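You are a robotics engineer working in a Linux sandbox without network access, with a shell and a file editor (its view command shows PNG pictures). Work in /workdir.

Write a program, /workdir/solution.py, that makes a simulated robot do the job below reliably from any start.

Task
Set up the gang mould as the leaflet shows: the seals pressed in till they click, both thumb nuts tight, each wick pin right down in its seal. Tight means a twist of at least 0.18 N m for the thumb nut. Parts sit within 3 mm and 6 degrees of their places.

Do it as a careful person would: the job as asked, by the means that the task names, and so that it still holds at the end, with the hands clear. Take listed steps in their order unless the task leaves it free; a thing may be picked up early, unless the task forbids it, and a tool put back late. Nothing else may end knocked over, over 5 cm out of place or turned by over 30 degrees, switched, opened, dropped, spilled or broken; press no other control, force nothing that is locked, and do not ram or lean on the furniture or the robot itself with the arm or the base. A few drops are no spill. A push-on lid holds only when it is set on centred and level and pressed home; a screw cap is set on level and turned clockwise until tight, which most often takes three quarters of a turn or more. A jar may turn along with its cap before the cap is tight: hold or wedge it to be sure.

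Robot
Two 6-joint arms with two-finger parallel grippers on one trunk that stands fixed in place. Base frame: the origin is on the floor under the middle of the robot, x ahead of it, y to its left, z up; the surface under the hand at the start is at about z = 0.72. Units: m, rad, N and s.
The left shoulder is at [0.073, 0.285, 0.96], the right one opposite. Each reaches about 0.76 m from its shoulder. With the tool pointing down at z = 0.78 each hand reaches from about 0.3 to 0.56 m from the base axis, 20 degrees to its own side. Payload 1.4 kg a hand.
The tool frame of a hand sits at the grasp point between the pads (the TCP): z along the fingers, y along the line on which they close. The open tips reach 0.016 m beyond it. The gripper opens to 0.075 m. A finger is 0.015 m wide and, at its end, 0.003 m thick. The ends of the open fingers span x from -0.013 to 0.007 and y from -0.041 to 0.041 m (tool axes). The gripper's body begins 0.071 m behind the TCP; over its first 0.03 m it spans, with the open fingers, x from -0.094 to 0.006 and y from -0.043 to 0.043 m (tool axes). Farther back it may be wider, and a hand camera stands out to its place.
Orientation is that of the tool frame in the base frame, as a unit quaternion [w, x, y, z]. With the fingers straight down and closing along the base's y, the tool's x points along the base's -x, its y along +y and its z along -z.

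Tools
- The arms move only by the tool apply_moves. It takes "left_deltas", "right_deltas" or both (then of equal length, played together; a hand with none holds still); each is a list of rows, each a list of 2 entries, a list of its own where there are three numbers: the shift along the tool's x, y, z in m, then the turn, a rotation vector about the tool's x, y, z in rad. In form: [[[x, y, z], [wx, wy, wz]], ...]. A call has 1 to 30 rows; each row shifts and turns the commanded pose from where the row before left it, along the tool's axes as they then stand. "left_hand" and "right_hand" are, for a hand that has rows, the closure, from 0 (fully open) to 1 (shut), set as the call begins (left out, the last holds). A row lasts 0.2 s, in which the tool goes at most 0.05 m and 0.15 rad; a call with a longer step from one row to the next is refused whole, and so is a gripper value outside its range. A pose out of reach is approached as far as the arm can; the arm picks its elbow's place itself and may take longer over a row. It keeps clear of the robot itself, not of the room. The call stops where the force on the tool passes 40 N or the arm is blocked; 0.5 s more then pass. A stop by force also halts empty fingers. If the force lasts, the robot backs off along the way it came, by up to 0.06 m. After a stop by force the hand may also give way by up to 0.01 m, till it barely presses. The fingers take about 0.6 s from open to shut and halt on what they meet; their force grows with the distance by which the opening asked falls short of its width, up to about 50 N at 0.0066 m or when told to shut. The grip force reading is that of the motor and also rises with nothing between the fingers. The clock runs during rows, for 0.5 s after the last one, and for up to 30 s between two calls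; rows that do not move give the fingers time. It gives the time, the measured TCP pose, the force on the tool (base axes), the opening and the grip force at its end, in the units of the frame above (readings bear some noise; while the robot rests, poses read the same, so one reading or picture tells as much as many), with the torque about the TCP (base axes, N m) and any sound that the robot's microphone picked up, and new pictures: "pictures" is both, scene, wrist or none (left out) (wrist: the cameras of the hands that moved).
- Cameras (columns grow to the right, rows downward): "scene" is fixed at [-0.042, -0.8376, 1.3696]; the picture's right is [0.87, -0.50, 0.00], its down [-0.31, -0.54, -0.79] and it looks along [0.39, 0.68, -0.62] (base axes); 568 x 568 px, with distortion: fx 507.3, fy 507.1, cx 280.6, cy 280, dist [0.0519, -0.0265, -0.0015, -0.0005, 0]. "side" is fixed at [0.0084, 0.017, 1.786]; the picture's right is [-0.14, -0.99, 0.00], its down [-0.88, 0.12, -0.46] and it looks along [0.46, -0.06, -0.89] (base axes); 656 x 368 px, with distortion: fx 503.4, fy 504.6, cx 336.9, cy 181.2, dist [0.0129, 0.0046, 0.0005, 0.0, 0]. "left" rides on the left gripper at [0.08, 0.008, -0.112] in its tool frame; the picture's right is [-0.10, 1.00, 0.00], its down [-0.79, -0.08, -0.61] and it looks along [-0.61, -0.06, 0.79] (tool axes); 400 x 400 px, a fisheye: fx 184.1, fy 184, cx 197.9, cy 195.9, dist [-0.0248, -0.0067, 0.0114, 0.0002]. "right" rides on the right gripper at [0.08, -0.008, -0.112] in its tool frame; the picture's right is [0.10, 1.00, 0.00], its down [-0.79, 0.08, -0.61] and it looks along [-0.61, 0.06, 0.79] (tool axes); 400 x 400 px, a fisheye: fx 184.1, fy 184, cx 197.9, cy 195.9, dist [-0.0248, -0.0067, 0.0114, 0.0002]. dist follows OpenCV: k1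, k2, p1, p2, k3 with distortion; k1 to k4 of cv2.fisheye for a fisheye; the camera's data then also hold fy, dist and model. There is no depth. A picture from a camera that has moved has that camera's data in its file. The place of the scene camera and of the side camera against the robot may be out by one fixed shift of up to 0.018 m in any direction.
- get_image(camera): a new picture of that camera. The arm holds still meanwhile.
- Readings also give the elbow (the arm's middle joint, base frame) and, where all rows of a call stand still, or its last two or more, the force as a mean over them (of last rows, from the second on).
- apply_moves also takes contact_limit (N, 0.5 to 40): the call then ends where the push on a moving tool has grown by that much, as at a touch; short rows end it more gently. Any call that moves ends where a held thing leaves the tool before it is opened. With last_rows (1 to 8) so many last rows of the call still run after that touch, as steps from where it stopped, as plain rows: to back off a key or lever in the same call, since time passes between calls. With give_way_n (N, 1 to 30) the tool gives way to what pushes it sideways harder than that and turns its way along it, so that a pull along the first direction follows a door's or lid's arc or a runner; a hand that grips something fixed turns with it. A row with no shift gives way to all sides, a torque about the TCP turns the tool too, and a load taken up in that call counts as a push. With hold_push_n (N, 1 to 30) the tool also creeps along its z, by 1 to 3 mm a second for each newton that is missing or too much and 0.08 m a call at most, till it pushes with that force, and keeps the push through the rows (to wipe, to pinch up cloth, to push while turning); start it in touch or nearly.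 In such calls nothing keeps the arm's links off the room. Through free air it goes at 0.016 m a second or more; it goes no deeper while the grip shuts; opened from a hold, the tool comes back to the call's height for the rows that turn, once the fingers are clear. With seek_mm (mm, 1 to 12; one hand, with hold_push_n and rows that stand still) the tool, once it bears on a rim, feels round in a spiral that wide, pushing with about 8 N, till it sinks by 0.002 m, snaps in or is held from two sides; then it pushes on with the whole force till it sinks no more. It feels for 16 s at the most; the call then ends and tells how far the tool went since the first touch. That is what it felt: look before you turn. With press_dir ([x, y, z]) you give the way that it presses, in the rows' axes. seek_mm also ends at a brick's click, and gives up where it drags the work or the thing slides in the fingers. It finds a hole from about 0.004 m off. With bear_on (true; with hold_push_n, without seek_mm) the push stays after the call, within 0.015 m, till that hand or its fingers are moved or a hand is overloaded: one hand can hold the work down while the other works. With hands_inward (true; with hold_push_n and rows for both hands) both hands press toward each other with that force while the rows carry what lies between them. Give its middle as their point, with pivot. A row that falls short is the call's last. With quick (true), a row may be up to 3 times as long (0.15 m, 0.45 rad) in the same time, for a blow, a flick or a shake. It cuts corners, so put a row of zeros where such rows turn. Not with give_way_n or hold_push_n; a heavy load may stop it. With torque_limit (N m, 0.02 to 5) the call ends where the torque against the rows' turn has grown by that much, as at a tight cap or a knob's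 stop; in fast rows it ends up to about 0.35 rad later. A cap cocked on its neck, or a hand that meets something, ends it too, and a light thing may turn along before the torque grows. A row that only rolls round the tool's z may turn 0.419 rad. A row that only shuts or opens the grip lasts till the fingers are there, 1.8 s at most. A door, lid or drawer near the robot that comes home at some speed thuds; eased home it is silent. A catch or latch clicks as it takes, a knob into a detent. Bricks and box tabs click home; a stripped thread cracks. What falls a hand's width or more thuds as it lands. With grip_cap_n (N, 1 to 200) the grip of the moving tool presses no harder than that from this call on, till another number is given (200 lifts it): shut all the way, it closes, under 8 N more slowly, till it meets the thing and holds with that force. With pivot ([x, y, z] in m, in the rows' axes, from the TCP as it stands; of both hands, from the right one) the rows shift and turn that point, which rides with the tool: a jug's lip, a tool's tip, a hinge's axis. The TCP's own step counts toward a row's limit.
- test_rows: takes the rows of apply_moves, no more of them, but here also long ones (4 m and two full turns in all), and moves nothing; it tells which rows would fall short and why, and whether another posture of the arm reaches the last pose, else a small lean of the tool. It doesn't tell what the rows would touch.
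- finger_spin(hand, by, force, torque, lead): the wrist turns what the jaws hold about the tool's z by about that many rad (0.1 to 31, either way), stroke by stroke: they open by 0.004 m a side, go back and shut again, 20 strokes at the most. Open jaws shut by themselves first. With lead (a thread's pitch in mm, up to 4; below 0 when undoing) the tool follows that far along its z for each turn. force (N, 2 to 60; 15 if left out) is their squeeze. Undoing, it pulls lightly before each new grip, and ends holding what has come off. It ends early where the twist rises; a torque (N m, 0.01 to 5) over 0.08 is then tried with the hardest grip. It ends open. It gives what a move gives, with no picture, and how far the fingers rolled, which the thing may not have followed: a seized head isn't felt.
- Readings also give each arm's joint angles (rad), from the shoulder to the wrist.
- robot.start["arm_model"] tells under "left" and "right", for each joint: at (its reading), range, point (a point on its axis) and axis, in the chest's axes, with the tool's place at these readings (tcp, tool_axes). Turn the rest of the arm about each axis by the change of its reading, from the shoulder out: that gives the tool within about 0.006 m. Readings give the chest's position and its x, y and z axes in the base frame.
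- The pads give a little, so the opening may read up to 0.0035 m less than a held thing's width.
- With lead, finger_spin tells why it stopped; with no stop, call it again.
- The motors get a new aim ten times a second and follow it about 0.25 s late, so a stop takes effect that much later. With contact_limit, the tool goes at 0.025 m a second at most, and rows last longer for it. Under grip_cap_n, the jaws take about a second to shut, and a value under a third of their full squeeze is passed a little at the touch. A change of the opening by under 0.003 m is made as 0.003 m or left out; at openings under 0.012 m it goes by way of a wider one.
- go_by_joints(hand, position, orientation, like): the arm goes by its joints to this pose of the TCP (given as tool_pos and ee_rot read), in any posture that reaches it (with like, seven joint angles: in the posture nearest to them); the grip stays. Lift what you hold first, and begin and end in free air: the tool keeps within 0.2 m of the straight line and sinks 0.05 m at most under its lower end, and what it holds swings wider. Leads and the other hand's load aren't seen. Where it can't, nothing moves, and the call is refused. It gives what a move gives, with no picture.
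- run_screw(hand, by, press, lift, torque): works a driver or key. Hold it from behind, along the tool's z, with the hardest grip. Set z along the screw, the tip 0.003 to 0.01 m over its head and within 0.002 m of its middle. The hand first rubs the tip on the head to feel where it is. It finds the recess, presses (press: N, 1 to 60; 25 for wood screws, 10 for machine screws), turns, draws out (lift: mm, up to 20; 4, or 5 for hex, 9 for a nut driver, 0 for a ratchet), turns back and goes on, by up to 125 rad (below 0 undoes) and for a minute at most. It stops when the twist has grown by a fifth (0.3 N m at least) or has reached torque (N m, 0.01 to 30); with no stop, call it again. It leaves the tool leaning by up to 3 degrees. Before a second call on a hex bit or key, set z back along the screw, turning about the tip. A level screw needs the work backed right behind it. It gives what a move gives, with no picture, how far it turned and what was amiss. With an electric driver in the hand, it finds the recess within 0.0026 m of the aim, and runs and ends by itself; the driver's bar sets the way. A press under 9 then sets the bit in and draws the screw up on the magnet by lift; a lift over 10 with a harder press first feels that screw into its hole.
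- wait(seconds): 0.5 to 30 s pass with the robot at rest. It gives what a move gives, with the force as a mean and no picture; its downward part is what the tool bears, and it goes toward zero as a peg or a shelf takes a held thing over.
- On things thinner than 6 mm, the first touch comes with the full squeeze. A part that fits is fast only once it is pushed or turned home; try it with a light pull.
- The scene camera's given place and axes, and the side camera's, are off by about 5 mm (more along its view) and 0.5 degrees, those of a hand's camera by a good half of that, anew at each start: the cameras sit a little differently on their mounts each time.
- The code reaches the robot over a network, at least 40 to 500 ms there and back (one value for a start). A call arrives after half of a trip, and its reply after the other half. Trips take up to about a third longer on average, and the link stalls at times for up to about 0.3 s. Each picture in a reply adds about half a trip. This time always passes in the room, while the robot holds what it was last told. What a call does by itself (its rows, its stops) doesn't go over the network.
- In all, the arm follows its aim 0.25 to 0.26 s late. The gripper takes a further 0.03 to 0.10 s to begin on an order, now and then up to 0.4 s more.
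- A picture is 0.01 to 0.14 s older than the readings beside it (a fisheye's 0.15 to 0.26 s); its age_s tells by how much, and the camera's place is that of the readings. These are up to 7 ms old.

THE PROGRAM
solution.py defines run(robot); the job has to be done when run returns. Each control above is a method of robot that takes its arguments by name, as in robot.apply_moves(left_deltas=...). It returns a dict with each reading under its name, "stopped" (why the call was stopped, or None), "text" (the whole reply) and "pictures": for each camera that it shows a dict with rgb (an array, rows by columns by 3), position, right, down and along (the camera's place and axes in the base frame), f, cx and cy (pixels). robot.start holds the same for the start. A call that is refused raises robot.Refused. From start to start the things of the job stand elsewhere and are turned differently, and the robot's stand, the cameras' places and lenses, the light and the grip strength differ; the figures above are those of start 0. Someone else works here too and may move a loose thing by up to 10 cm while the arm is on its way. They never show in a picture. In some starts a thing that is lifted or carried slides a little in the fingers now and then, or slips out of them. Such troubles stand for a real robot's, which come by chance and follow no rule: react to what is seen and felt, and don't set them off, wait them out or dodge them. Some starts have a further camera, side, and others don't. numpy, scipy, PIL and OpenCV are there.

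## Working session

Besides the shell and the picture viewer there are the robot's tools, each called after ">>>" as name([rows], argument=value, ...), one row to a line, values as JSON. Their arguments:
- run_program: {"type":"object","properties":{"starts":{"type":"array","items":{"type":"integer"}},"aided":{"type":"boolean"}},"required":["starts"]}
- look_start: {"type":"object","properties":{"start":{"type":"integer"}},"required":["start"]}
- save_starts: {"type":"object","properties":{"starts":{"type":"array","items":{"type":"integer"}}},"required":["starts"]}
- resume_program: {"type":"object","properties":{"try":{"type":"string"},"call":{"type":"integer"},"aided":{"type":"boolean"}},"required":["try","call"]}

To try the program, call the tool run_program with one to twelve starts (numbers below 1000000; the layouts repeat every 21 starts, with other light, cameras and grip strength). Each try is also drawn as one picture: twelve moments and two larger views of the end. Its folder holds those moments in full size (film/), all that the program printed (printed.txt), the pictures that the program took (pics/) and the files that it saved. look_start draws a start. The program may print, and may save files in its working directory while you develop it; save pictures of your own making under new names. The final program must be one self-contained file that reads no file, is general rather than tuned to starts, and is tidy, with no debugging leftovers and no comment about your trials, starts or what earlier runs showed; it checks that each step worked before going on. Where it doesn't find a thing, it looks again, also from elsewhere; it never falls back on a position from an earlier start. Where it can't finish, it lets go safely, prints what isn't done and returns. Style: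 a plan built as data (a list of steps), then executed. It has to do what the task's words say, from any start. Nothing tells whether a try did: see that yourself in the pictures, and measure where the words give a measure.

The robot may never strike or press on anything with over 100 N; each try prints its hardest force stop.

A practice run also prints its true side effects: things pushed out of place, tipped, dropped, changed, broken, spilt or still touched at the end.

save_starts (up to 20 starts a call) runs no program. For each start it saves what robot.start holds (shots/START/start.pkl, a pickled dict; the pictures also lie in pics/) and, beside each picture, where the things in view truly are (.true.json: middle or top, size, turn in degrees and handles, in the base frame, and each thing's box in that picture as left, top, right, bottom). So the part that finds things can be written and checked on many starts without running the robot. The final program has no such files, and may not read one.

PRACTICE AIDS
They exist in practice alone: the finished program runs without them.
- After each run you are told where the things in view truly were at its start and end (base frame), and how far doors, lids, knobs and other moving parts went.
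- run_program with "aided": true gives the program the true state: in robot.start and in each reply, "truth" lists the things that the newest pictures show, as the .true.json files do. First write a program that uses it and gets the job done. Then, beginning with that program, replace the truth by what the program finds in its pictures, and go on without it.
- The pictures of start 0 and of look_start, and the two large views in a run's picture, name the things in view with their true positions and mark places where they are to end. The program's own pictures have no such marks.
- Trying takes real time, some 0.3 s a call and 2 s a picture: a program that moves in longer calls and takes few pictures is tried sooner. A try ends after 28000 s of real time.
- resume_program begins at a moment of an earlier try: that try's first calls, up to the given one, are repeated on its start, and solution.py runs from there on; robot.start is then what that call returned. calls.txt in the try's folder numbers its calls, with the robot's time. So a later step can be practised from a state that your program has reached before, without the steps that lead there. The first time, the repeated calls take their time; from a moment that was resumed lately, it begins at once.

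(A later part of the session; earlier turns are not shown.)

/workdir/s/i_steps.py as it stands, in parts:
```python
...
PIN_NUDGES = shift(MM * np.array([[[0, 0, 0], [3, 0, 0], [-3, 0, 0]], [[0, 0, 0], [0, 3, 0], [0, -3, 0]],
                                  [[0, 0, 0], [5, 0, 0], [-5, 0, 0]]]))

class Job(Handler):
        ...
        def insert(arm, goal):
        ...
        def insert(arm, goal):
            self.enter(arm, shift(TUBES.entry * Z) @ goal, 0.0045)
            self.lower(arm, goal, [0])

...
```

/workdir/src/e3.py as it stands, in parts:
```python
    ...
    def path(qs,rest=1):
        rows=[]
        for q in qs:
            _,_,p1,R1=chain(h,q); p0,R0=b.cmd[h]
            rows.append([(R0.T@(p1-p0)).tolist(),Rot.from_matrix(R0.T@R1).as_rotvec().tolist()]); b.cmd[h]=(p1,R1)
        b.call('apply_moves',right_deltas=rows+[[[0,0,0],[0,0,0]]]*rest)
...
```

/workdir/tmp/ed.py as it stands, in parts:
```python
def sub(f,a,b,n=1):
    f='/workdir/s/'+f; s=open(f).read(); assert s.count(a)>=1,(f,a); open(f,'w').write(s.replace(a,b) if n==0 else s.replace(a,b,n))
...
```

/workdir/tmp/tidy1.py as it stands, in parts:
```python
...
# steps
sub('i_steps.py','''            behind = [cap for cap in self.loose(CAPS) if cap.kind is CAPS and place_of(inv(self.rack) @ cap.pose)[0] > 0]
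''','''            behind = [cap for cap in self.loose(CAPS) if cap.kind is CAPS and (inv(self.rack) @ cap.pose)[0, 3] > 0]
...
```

```bash
cd /workdir && cat s/g_bench.py s/y_dev.py
```

```text
# ---------------------------------------------------------------- the bench and what stands on it

BACK_OFF = 0.04
HAND = Shape([block(0.1, 0.05, -0.25, 0.02)])
PITCHES = np.arange(-25, 66, 5) * DEG
ALL_PITCHES = np.arange(-180, 180, 5) * DEG
YAWS = np.arange(-180, 180, 10) * DEG


def grips(height, yaws=(0,), places=(0,), pitches=PITCHES):
    """Poses in the tool's frame of a part that is gripped at that height, for each lean of the hand."""
    return inv([shift([0, y, height]) @ leaning(yaw, pitch) @ shift(-TIP)
                for yaw, y, pitch in product(yaws, places, pitches)])


@dataclass(eq=False)
class Kind:
    """A kind of part: how it is found, gripped and seated."""
    name: str
    count: int
    shape: Shape
    spot: tuple  # colour, height, and the radii of the spot and of its surround
    holds: np.ndarray
    width: float  # across the fingers
    squeeze: float
    seat: float  # height of its foot in the mould
    entry: float  # length of the straight way down into its seat
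    exit: float = 0.012  # length of the straight way up from where it waits
    foot: float = 0.0  # height of its foot while it waits
    weight: float = 0.1
    yaws: tuple = tuple(YAWS)  # turns about its axis that leave it the same
    squashes: tuple = (1.0,)  # shares of its width that may be left in the grip
    rests: tuple = (0,)  # tilts of its axis at which it comes to rest, in degrees; first that on its side
    leeway: float = 0.0  # a tilt from which it safely falls upright, in degrees
    key: callable = None  # the colour by which its silhouette is seen


@dataclass(eq=False)
class Part:
    kind: Kind
    pose: np.ndarray
    home: np.ndarray = None  # where it was taken from
    seat: np.ndarray = None  # where it has been brought
    clicked: bool = False
    seated: bool = False
    doubtful: bool = False  # it may lie another way up than its pose tells

    @property
    def body(self):
        return self.kind.shape, self.pose

    @property
    def middle(self):
        return carry(self.pose, self.kind.shape.solids[0, 5:].mean() * Z)


SEALS = Kind("seal", 4, SEAL, (redness, 0.013, (0, 0.014), (0.024, 0.034)), grips(0.015),
             width=0.031, squeeze=16, seat=0.012, entry=0.004, squashes=(1.0, 0.95, 0.9, 0.85))
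TUBES = Kind("tube", 4, TUBE, (darkness, 0.104, (0, 0.013), (0.018, 0.026)), grips(0.085),
             width=0.038, squeeze=200, seat=0.02, entry=0.0105, weight=1.3)
PLATES = Kind("plate", 1, PLATE, (blueness, 0.008, (0, 0.025), ()),
              grips(0, (-90 * DEG, 90 * DEG), np.arange(-2, 3) * 0.027),
              width=0.056, squeeze=200, seat=0.096, entry=0.0375, foot=PLATE_REST - TABLE, weight=2.7, yaws=(0.0,))
NUTS = Kind("nut", 2, NUT, (brassiness, 0.015, (0.004, 0.013), (0.021, 0.03)), grips(0.012),
            width=0.029, squeeze=25, seat=0.104, entry=0.0295, weight=0.7)
CAPS = Kind("cap", 4, CAP, (greenness, 0.013, (0.01, 0.022), (0.03, 0.04)), grips(0.0075),
            width=0.046, squeeze=20, seat=0.1165, entry=0.0075, squashes=(1.0, 0.97, 0.94))
PINS = Kind("pin", 4, PIN, (darkness, 0.141, (0, 0.006), (0.012, 0.02)), grips(0.1315),
            width=0.012, squeeze=200, seat=0.015, entry=0.1205, exit=0.05, foot=0.004)
KINDS = (PLATES, PINS, TUBES, SEALS, CAPS, NUTS)


def fallen(kind, shape, pitches=ALL_PITCHES, **changes):
    """The kind that a part has while it does not stand upright."""
    return replace(kind, shape=shape, holds=grips(shape.middle, pitches=pitches), foot=0.0, exit=0.012, **changes)


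FALLEN = {
    SEALS: fallen(SEALS, Tumbled(SEAL, 0.005, [(0.008, 1, 0.002)]),
                  key=redness, rests=(113, 0, 90, 180), leeway=35, width=0.036),
    TUBES: fallen(TUBES, Tumbled(TUBE, 0.09), np.arange(-65, 121, 5) * DEG,
                  key=greyness, rests=(87, 0, 180), leeway=8, spot=(greyness, 0.022, (0, 0.015), (0.032, 0.042))),
    NUTS: fallen(NUTS, Tumbled(NUT, 0.013, [(0.0204, 1, 0.0036), (0, -1, 0.0036)]),
                 key=brassiness, rests=(90, 0, 49, 180), leeway=18),
    CAPS: fallen(CAPS, Tumbled(CAP, 0.0075, [(0.017, 1, 0.0035), (0.009, -1, 0.002)]),
                 key=greenness, rests=(90, 0, 180), leeway=35),
    PINS: fallen(PINS, Tumbled(PIN, 0.135),
                 key=greyness, rests=(88, 75, 100), spot=(darkness, 0.008, (0, 0.006), (0.014, 0.022))),
}
# A plate that is off its rest is taken by the web between its middle holes, and goes back there first.
STRAY_PLATES = replace(PLATES, holds=grips(0.0045), width=0.0165, foot=0.0, exit=0.03, yaws=(0.0, np.pi))
TWO_FACED = (SEALS, NUTS, CAPS)  # from afar these look the same upside down
UPRIGHT = {lying: kind for kind, lying in FALLEN.items()}

PARK = (0.27, 0.36, 0.98, 0, 0)  # x, y, z, yaw and pitch (degrees) of the left hand; the right is its mirror image
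LOOKOUTS = np.array([(0.36, 0.32, 0.95, 0, -5), (0.48, 0.36, 0.96, 10, 20), (0.46, 0.26, 0.95, -45, 15),
                     (0.42, 0.10, 0.94, -80, 10), (0.38, -0.04, 0.94, -45, 18), (0.33, 0.04, 0.94, -25, -3),
                     (0.47, 0.07, 0.94, -10, 22), (0.40, 0.14, 0.95, 25, 10)])
DETOURS = np.array([(0, 0, 0, 0, 0), (-0.01, 0.02, 0.01, 10, 3), (-0.02, 0, 0.02, -10, 6)])


def posture(arm, x, y, z, yaw, pitch):
    s = np.sign(SHOULDER[arm.side][1])
    return inverse(arm.side, shift([x, s * y, z]) @ leaning(s * yaw * DEG, pitch * DEG))


class Bench:
    """Both arms, and where everything is as far as the pictures tell."""

    def __init__(self, robot):
        self.robot = robot
        self.arms = [Arm(robot, side) for side in SHOULDER]
        self.base = self.leaflet = self.rack = self.rest = None
        self.parts = []
        self.mirages = []  # places where a part seemed to be, but was not
        self.dropped = set()  # names of the kinds of which a part has fallen
        self.searches = 0

    def lookouts(self):
        """The places to look from, a little different for each search."""
        self.searches += 1
        return LOOKOUTS + DETOURS[(self.searches - 1) % len(DETOURS)]

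    def survey(self):
        """Calibrates both arms and finds everything on the table."""
        views, lookouts = {}, self.lookouts()
        for arm in self.arms:
            arm.errors = ERROR_MEAN
            arm.anchor(posture(arm, *PARK))
        for arm in self.arms:
            views[arm] = []
            for lookout in lookouts:
                arm.glide([posture(arm, *lookout)])
                views[arm].append(arm.snap())
            arm.glide([posture(arm, *PARK)])
            arm.calibrate_mount(views[arm])
        everything = sum(views.values(), [])
        self.rest = find_plate(everything, PLATE_REST)
        for rough, arm in product((True, False), self.arms):
            calibrate(arm, views[arm], [(PLATE, self.rest)], rough)
        self.base = find_base(everything, self.rest)
        for arm in self.arms:
            calibrate(arm, views[arm], [(PLATE, self.rest), (BASE, self.base)], False)
        self.leaflet = find_leaflet(everything, self.base)
        self.rack = find_rack(self.spots(everything, PINS))
        self.parts = [Part(PLATES, self.rest)]
        for y in RACK_HOLES:
            self.parts.append(Part(PINS, self.match(everything, PINS, self.rack @ shift([0, y, PINS.foot])).pose))
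        self.find_loose(everything)
        if any(map(self.missing, KINDS)):
            self.look_again()

    def match(self, views, kind, pose, rise=1e-5, scales=(3, 2, 1.5, 1), blockers=()):
        """Fits a part that stands upright near a pose; `rise` is how far its height may be out."""
        shape = RACKED_PIN if kind is PINS else kind.shape
        slack = spread(0.004, rise, 0.03 if kind is STRAY_PLATES else 1e-5, 0.015 if shape is PLATE else 1e-5)
        return fit(views, [(shape, pose)], slack, scales, blockers=blockers)

    def missing(self, kind):
        return kind.count - sum(part.kind.name == kind.name for part in self.parts)

    def find_standing(self, views, kind):
        """The parts of this kind that seem to stand upright, the likeliest first."""
        blockers = [part.body for part in self.parts]
        if kind is PLATES:
            kind, guesses = STRAY_PLATES, [find_plate(views, TABLE + rise) for rise in (0.005, 0.12)]
            matches = [self.match(views, kind, guess, 0.01, (8, 6, 5, 4, 3, 2, 1.5, 1), blockers) for guess in guesses]
        else:
            spots = best_spots(self.spots(views, kind), self.missing(kind) + 2, 0.15)
            matches = [self.match(views, kind, standing(*xy, TABLE + kind.foot), blockers=blockers) for xy in spots]
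        for match in matches: note('  found', kind.name, mm(place_of(match.pose)), match.count, f2(match.support), f2([tilt_of(match.pose) / DEG, yaw_of(match.pose) / DEG]))  #D
        matches.sort(key=lambda match: -match.support)
        return [Part(kind, match.pose) for match in matches if match.support > 0.48]

    def lying_spots(self, views, kind):
        """For each cell, how clearly the views show a fallen part on the table, the base or the plate there."""
        floors = self.floor(GRID) - TABLE
        rises = [0] if kind.name == "tube" else [rise for rise in (0, 0.018, 0.104) if rise < floors.max() + 0.005]
        scores = sum(self.spots(views, kind, rise) * (abs(floors - rise) < 0.005) for rise in rises)
        for place in self.mirages:
            scores[norm(GRID - place) < 0.025] *= 0.6
        return scores

    def find_fallen(self, views, kind):
        """The parts of this kind that seem to lie about, the likeliest first."""
        lying, found = FALLEN[kind], []
        scores = self.lying_spots(views, lying)
        for part in self.parts:
            scores[norm(GRID - part.middle[:2]) < 0.015 * (part.kind is kind)] = 0
        for xy in best_spots(scores, self.missing(kind) + 2, 0.2):
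            foot = np.r_[xy, self.floor(xy)]
            near = sorted(views, key=lambda view: norm(view.eye - foot) + (not view.shows(view.project(foot))))[:4]
            agreement, pose = ways_of_lying(near, lying, foot, self.obstacles())[0]
            found.append((scores[norm(GRID - xy) < MM].max() + 0.5 * agreement, Part(lying, pose, doubtful=True)))
            note('  lying', kind.name, mm(foot), f2([found[-1][0], agreement, tilt_of(pose) / DEG]))  #D
        return [part for _, part in sorted(found, key=lambda pair: -pair[0])]

    def floor(self, xy):
        """The height of the table, the base or the plate at these places."""
        heights = np.full(xy.shape[:-1], TABLE)
        for shape, pose in [(BASE, self.base)] + [part.body for part in self.parts if part.kind is PLATES]:
            _, _, hx, hy, _, _, top = shape.solids[0]
            over = (abs((xy - pose[:2, 3]) @ pose[:2, :2]) < [hx, hy]).all(-1)
            heights = np.where(over, pose[2, 3] + top, heights)
        return heights

    def find_loose(self, views):
        """Finds the parts that are missing, and anew those that are free. One that may have fallen is doubtful."""
        held = [arm.part for arm in self.arms]
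        for kind in KINDS:
            before = [part for part in self.loose(kind) if not part.kind.foot and part not in held]
            self.parts = [part for part in self.parts if part not in before]
            for search in (self.find_standing, self.find_fallen)[:1 + (kind in FALLEN)]:
                for part in search(views, kind) if self.missing(kind) else ():
                    taken = self.fixtures()[:2] + [other.body for other in self.parts if other not in held]
                    if self.missing(kind) and clearance(shift(part.middle), np.zeros((1, 4)), taken) > 0.001:
                        known = any(norm(place_of(old.pose - part.pose)) < 0.02
                                    for old in before if old.kind is kind and not old.doubtful)
                        part.doubtful |= kind in TWO_FACED and kind.name in self.dropped and not known
                        self.parts.append(part)

    def look_again(self):
        """Finds the loose parts once more, with every hand that is free."""
        views, lookouts = [], self.lookouts()
        for arm in self.arms:
            if not arm.part:
                self.park(self.other(arm))
                for lookout in lookouts:
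                    with suppress(Trouble):
                        self.travel(arm, arm.tool(posture(arm, *lookout)))
                        arm.open_to(FULL_OPENING)
                        views.append(self.look(arm))
        self.find_loose(views)

    def spots(self, views, kind, rise=0.0):
        colour, height, inner, outer = kind.spot
        scores = spot_map(views, colour, TABLE + rise + height, inner, outer).astype(np.float32)
        local = carry(inv(self.base), np.concatenate([GRID, 0 * GRID[..., :1]], -1))
        return scores * ((abs(local[..., 0] - 0.035) < 0.29) & (abs(local[..., 1] - 0.02) < 0.6))

    @property
    def edge(self):
        """How far ahead the table begins."""
        return self.base[0, 3] - 0.255

    def other(self, arm):
        return next(a for a in self.arms if a is not arm)

    def fixtures(self):
        return [(BASE, self.base), (LEAFLET, self.leaflet), (RACK, self.rack), (REST, self.rest)]

    def obstacles(self, but=None):
        return self.fixtures() + [part.body for part in self.parts if part is not but]

    def loose(self, kind):
        return [part for part in self.parts if part.kind.name == kind.name and part.seat is None]

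    def seat(self, kind, y):
        return self.base @ shift([0, y, kind.seat])

    def brought_to(self, seat):
        return next((part for part in self.parts if part.seat is not None and np.allclose(part.seat, seat)), None)

    def landmarks(self):
        return [(BASE, self.base)] + [part.body for part in self.parts
                                      if part.pose is self.rest or part.seated and part.kind in (PLATES, TUBES, CAPS)]

    def look(self, arm):
        """A picture whose camera pose is pinned to the mould, if enough of the mould shows."""
        view = arm.snap()
        view.mask_hand(arm.mount)
        view.pose = arm.camera()
        if arm.part:
            arm.part.pose = arm.tool() @ arm.hold
        before = view.pose  #D
        match = sight(view, self.landmarks(), (0.002, 0.006), (3, 2, 1.5, 1, 1), [part.body for part in self.parts])
        note('   look', len(LOG) - 1, match and (match.count, f2(match.support), mm(carry(view.pose @ inv(before), place_of(arm.tool())) - place_of(arm.tool()))))  #D
        if match:
            arm.sightings.append((view.q, view.pose, match.covariance))
            arm.calibrate()
            arm.nearby = np.eye(4)
            arm.nearby = view.pose @ inv(arm.camera())
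        keep_view((len(LOG) - 1, {**view.__dict__, 'rgb': cv2.imencode('.png', view.rgb)[1], 'clear': cv2.imencode('.png', view.clear)[1]}, arm.mount, [(p.kind.name, p.pose) for p in self.parts], self.base))  #D
        return view

    def travel(self, arm, tool):
        """Takes the hand, and what it holds, by a free way to a pose."""
        step = six_of(inv(arm.tool()) @ tool)
        if norm(step[:3]) > 0.1 or norm(step[3:]) > 0.3:
            arm.nearby = np.eye(4)
        if arm.room(arm.joints_for(tool)) < -0.07:
            raise Trouble(f"the {arm.side} hand cannot reach")
        balls = np.vstack([finger_balls(max(arm.opening, FULL_OPENING * (1 - arm.closure))), BODY_BALLS])
        if arm.part:
            balls = np.vstack([balls, load_balls(arm.part.kind.shape, arm.hold)])
        things = self.obstacles(arm.part) + [(HAND, self.other(arm).tool())]
        arm.glide(find_way(arm, arm.joints_for(tool), balls, things))

    def park(self, arm):
        arm.nearby = np.eye(4)
        if abs(arm.aim - posture(arm, *PARK)).max() > 0.1:
            self.travel(arm, arm.tool(posture(arm, *PARK)))

    def rate(self, arm, holds, poses, rise, opening, things):
        """The cost of having a part at each of the poses, for each way of holding it; infinite if impossible."""
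        tools = poses[None] @ inv(holds)[:, None]
        lowest = carry(tools, TIP)[..., 2] - abs(tools[..., 2, 1]) * opening / 2
        able = (tools[..., 2, 2] < -0.35) & (abs(tools[..., 2, 1]) < 0.55) & (lowest > TABLE + 0.0035)
        costs, tools = np.full(able.shape, np.inf), tools[able]
        stops = np.stack([tools, shift(rise / 2 * Z) @ tools, shift(rise * Z) @ tools, tools @ shift(-BACK_OFF * Z)], 1)
        q = arm.joints_for(stops)
        room = arm.room(q).min(-1)
        sight_lines = carry(tools, np.linspace(place_of(arm.mount) - BACK_OFF * Z, TIP, 16))
        able[able] = reached = (room > 0.02) & (TRUNK.distance(sight_lines).min(-1) > 0.024)
        if reached.any():
            tools, stops, q, room = tools[reached], stops[reached], q[reached], room[reached]
            fingers, bulk = (clearance(stops, balls, things).min(-1) for balls in (finger_balls(opening), BODY_BALLS))
            pitch, backward = np.arccos(np.minimum(-tools[:, 2, 2], 1)), np.maximum(tools[:, 2, 0], 0)
            costs[able] = np.where((fingers > 0) & (bulk > 0), 0, np.inf) + (
                np.exp(-fingers / 0.003) + 2 * np.exp(-bulk / 0.006) + 2 * np.exp(-room / 0.08)
                + 1.5 * pitch ** 2 + 5 * backward + 0.08 * q[:, 0, 5] ** 2)
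            for setback in arm.setbacks:
                apart = norm(six_of(inv(setback) @ tools) / [0.08, 0.08, 0.08, 0.3, 0.3, 0.3])
                costs[able] += np.exp(-apart ** 2)
        off_centre = norm(carry(inv(holds), TIP)[:, :2])
        return costs + (off_centre[:, None] / 0.041) ** 4


# ---- development wrapper
import pickle, io, os, time, traceback
LOG = []
def keep_view(v):
    with open('views.pk', 'ab') as f: pickle.dump(v, f)
def note(*a):
    with open('notes.txt', 'a') as f: print(*a, file=f)
def f2(v): return np.round(np.asarray(v, float), 2).tolist()
def mm(v): return np.round(np.asarray(v) * 1000, 1).tolist()
class Recorder:
    def __init__(s, robot): s.r = robot; s.start = robot.start; s.Refused = robot.Refused; s.n = 0; s.clock = robot.start['clock']; LOG.append(('start', {}, dict(robot.start)))
    def __getattr__(s, name):
        f = getattr(s.r, name)
        def call(**kw):
            r = f(**kw); s.n += 1; s.clock = r.get('clock', s.clock); LOG.append((name, kw, {k: v for k, v in r.items() if k != 'pictures'}))
            for line in r.get('text', '').split('\n'):
                if not line.startswith(('clock', 'stops so far', 'left_', 'right_', 'chest', 'left joints allow', 'right joints allow')) and line.strip(): note('   !', len(LOG) - 1, line[:260])
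            return r
        return call
def _rebuild(name): return object.__new__(globals()[name])
class _P(pickle.Pickler):
    def persistent_id(s, o):
        if isinstance(o, Recorder): return ('robot',)
        if isinstance(o, type) and globals().get(o.__name__) is o and o.__module__ == Arm.__module__: return ('g', o.__name__)
        if o is _rebuild: return ('g', '_rebuild')
        if type(o).__name__ in ('Shape', 'Kind'):
            for k, v in globals().items():
                if v is o: return ('g', k)
            if o in UPRIGHT: return ('f', UPRIGHT[o].name.upper() + 'S')
    def reducer_override(s, o):
        if type(o).__module__ == Arm.__module__ and globals().get(type(o).__name__) is type(o): return _rebuild, (type(o).__name__,), o.__dict__
        return NotImplemented
def dump(o, f):
    with open(f, 'wb') as h: _P(h).dump(o)
def undump(f, robot=None):
    class U(pickle.Unpickler):
        def persistent_load(s, i): return robot if i[0] == 'robot' else FALLEN[globals()[i[1]]] if i[0] == 'f' else globals()[i[1]]
    return U(open(f, 'rb')).load()
def checkpoint(job, label):
    rec = job.robot; os.makedirs('ck', exist_ok=True)
    dump((rec.n, job), 'ck/%04d_%.2f_%s.pkl' % (rec.n, rec.clock, label.replace(' ', '-')))
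    note('== ck', rec.n, 't', rec.clock, label)
def resumed(rec):
    if rec.start['clock'] == 0: return None
    import glob
    f = open('/workdir/ckpt/use.txt').read().split()
    f = min(f, key=lambda x: abs(float(os.path.basename(x).split('_')[1]) - rec.start['clock']))
    rec.n, job = undump(f, rec); note('resumed', f, rec.start['clock']); job.__dict__.setdefault('mirages', []); job.__dict__.setdefault('dropped', set()); [a.__dict__.setdefault('setbacks', []) for a in job.arms]; return job
def wrapped(main):
    def run(robot):
        rec = Recorder(robot); t = time.time()
        try: main(rec)
        except BaseException: note(traceback.format_exc()); print(traceback.format_exc()[-900:])
        finally: pickle.dump(LOG, open("log.pkl", "wb")); note('real', round(time.time() - t), 'sim', rec.clock, 'calls', rec.n, 'cpu', round(time.process_time()))
    return run
```

```bash
cd /workdir && cp -r s s_037 && python - <<'E'
import sys; sys.path.insert(0,'tmp')
from ed import *
sub('i_steps.py', """                                  [[0, 0, 0], [5, 0, 0], [-5, 0, 0]]]))""", """                                  [[0, 0, 0], [5, 0, 0], [-5, 0, 0]], [[0, 0, 0], [0, 5, 0], [0, -5, 0]]]))""", 1)
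E
grep -n -A2 "^PIN_NUDGES" s/i_steps.py; ./build.sh && time python tmp/dry.py 7 10 | tail -20; df -h /workdir | tail -1; du -sh runs
```

```text
7:PIN_NUDGES = shift(MM * np.array([[[0, 0, 0], [3, 0, 0], [-3, 0, 0]], [[0, 0, 0], [0, 3, 0], [0, -3, 0]],
8-                                  [[0, 0, 0], [5, 0, 0], [-5, 0, 0]], [[0, 0, 0], [0, 5, 0], [0, -5, 0]]]))
9-
2301 solution.py
7 888 36 sR0.6/0 sR0.6/20 sL1.0/30 sL1.7/0 tR0.5/20 tR1.3/35 tL1.1/30 tL2.9/55 pR0.3/5 nR0.1/5 nR1.1/30 cR0.4/15 cR0.3/10 cR0.3/5 ('drag', [2.54, 45.0, -10.0, -10.0], [560.0, -412.0, 724.0], [[133.0, 10.0, 0.0], [55.0, -140.0, 0.0], [-45.0, -150.0, 0.0]]) cR0.6/20 pR0.9/25 pR0.7/25 pR0.7/25 pR0.8/25
10 840 29 sR1.6/15 sR1.7/40 sL1.6/35 sL2.1/40 tR0.6/20 tL1.4/10> tR0.8/25 tL1.7/40 tL1.4/35 pR5.5/50 nR0.6/20 nL1.2/30 cR1.4/35 cR1.2/30 cR1.1/30 cR0.9/25 pR2.3/45 pR2.0/45 pR1.8/40 pR2.0/40
/dev/vda        252G  8.3G   73G  11% /
6.5G	runs
real	1m5.150s
user	1m3.322s
sys	0m0.960s
```

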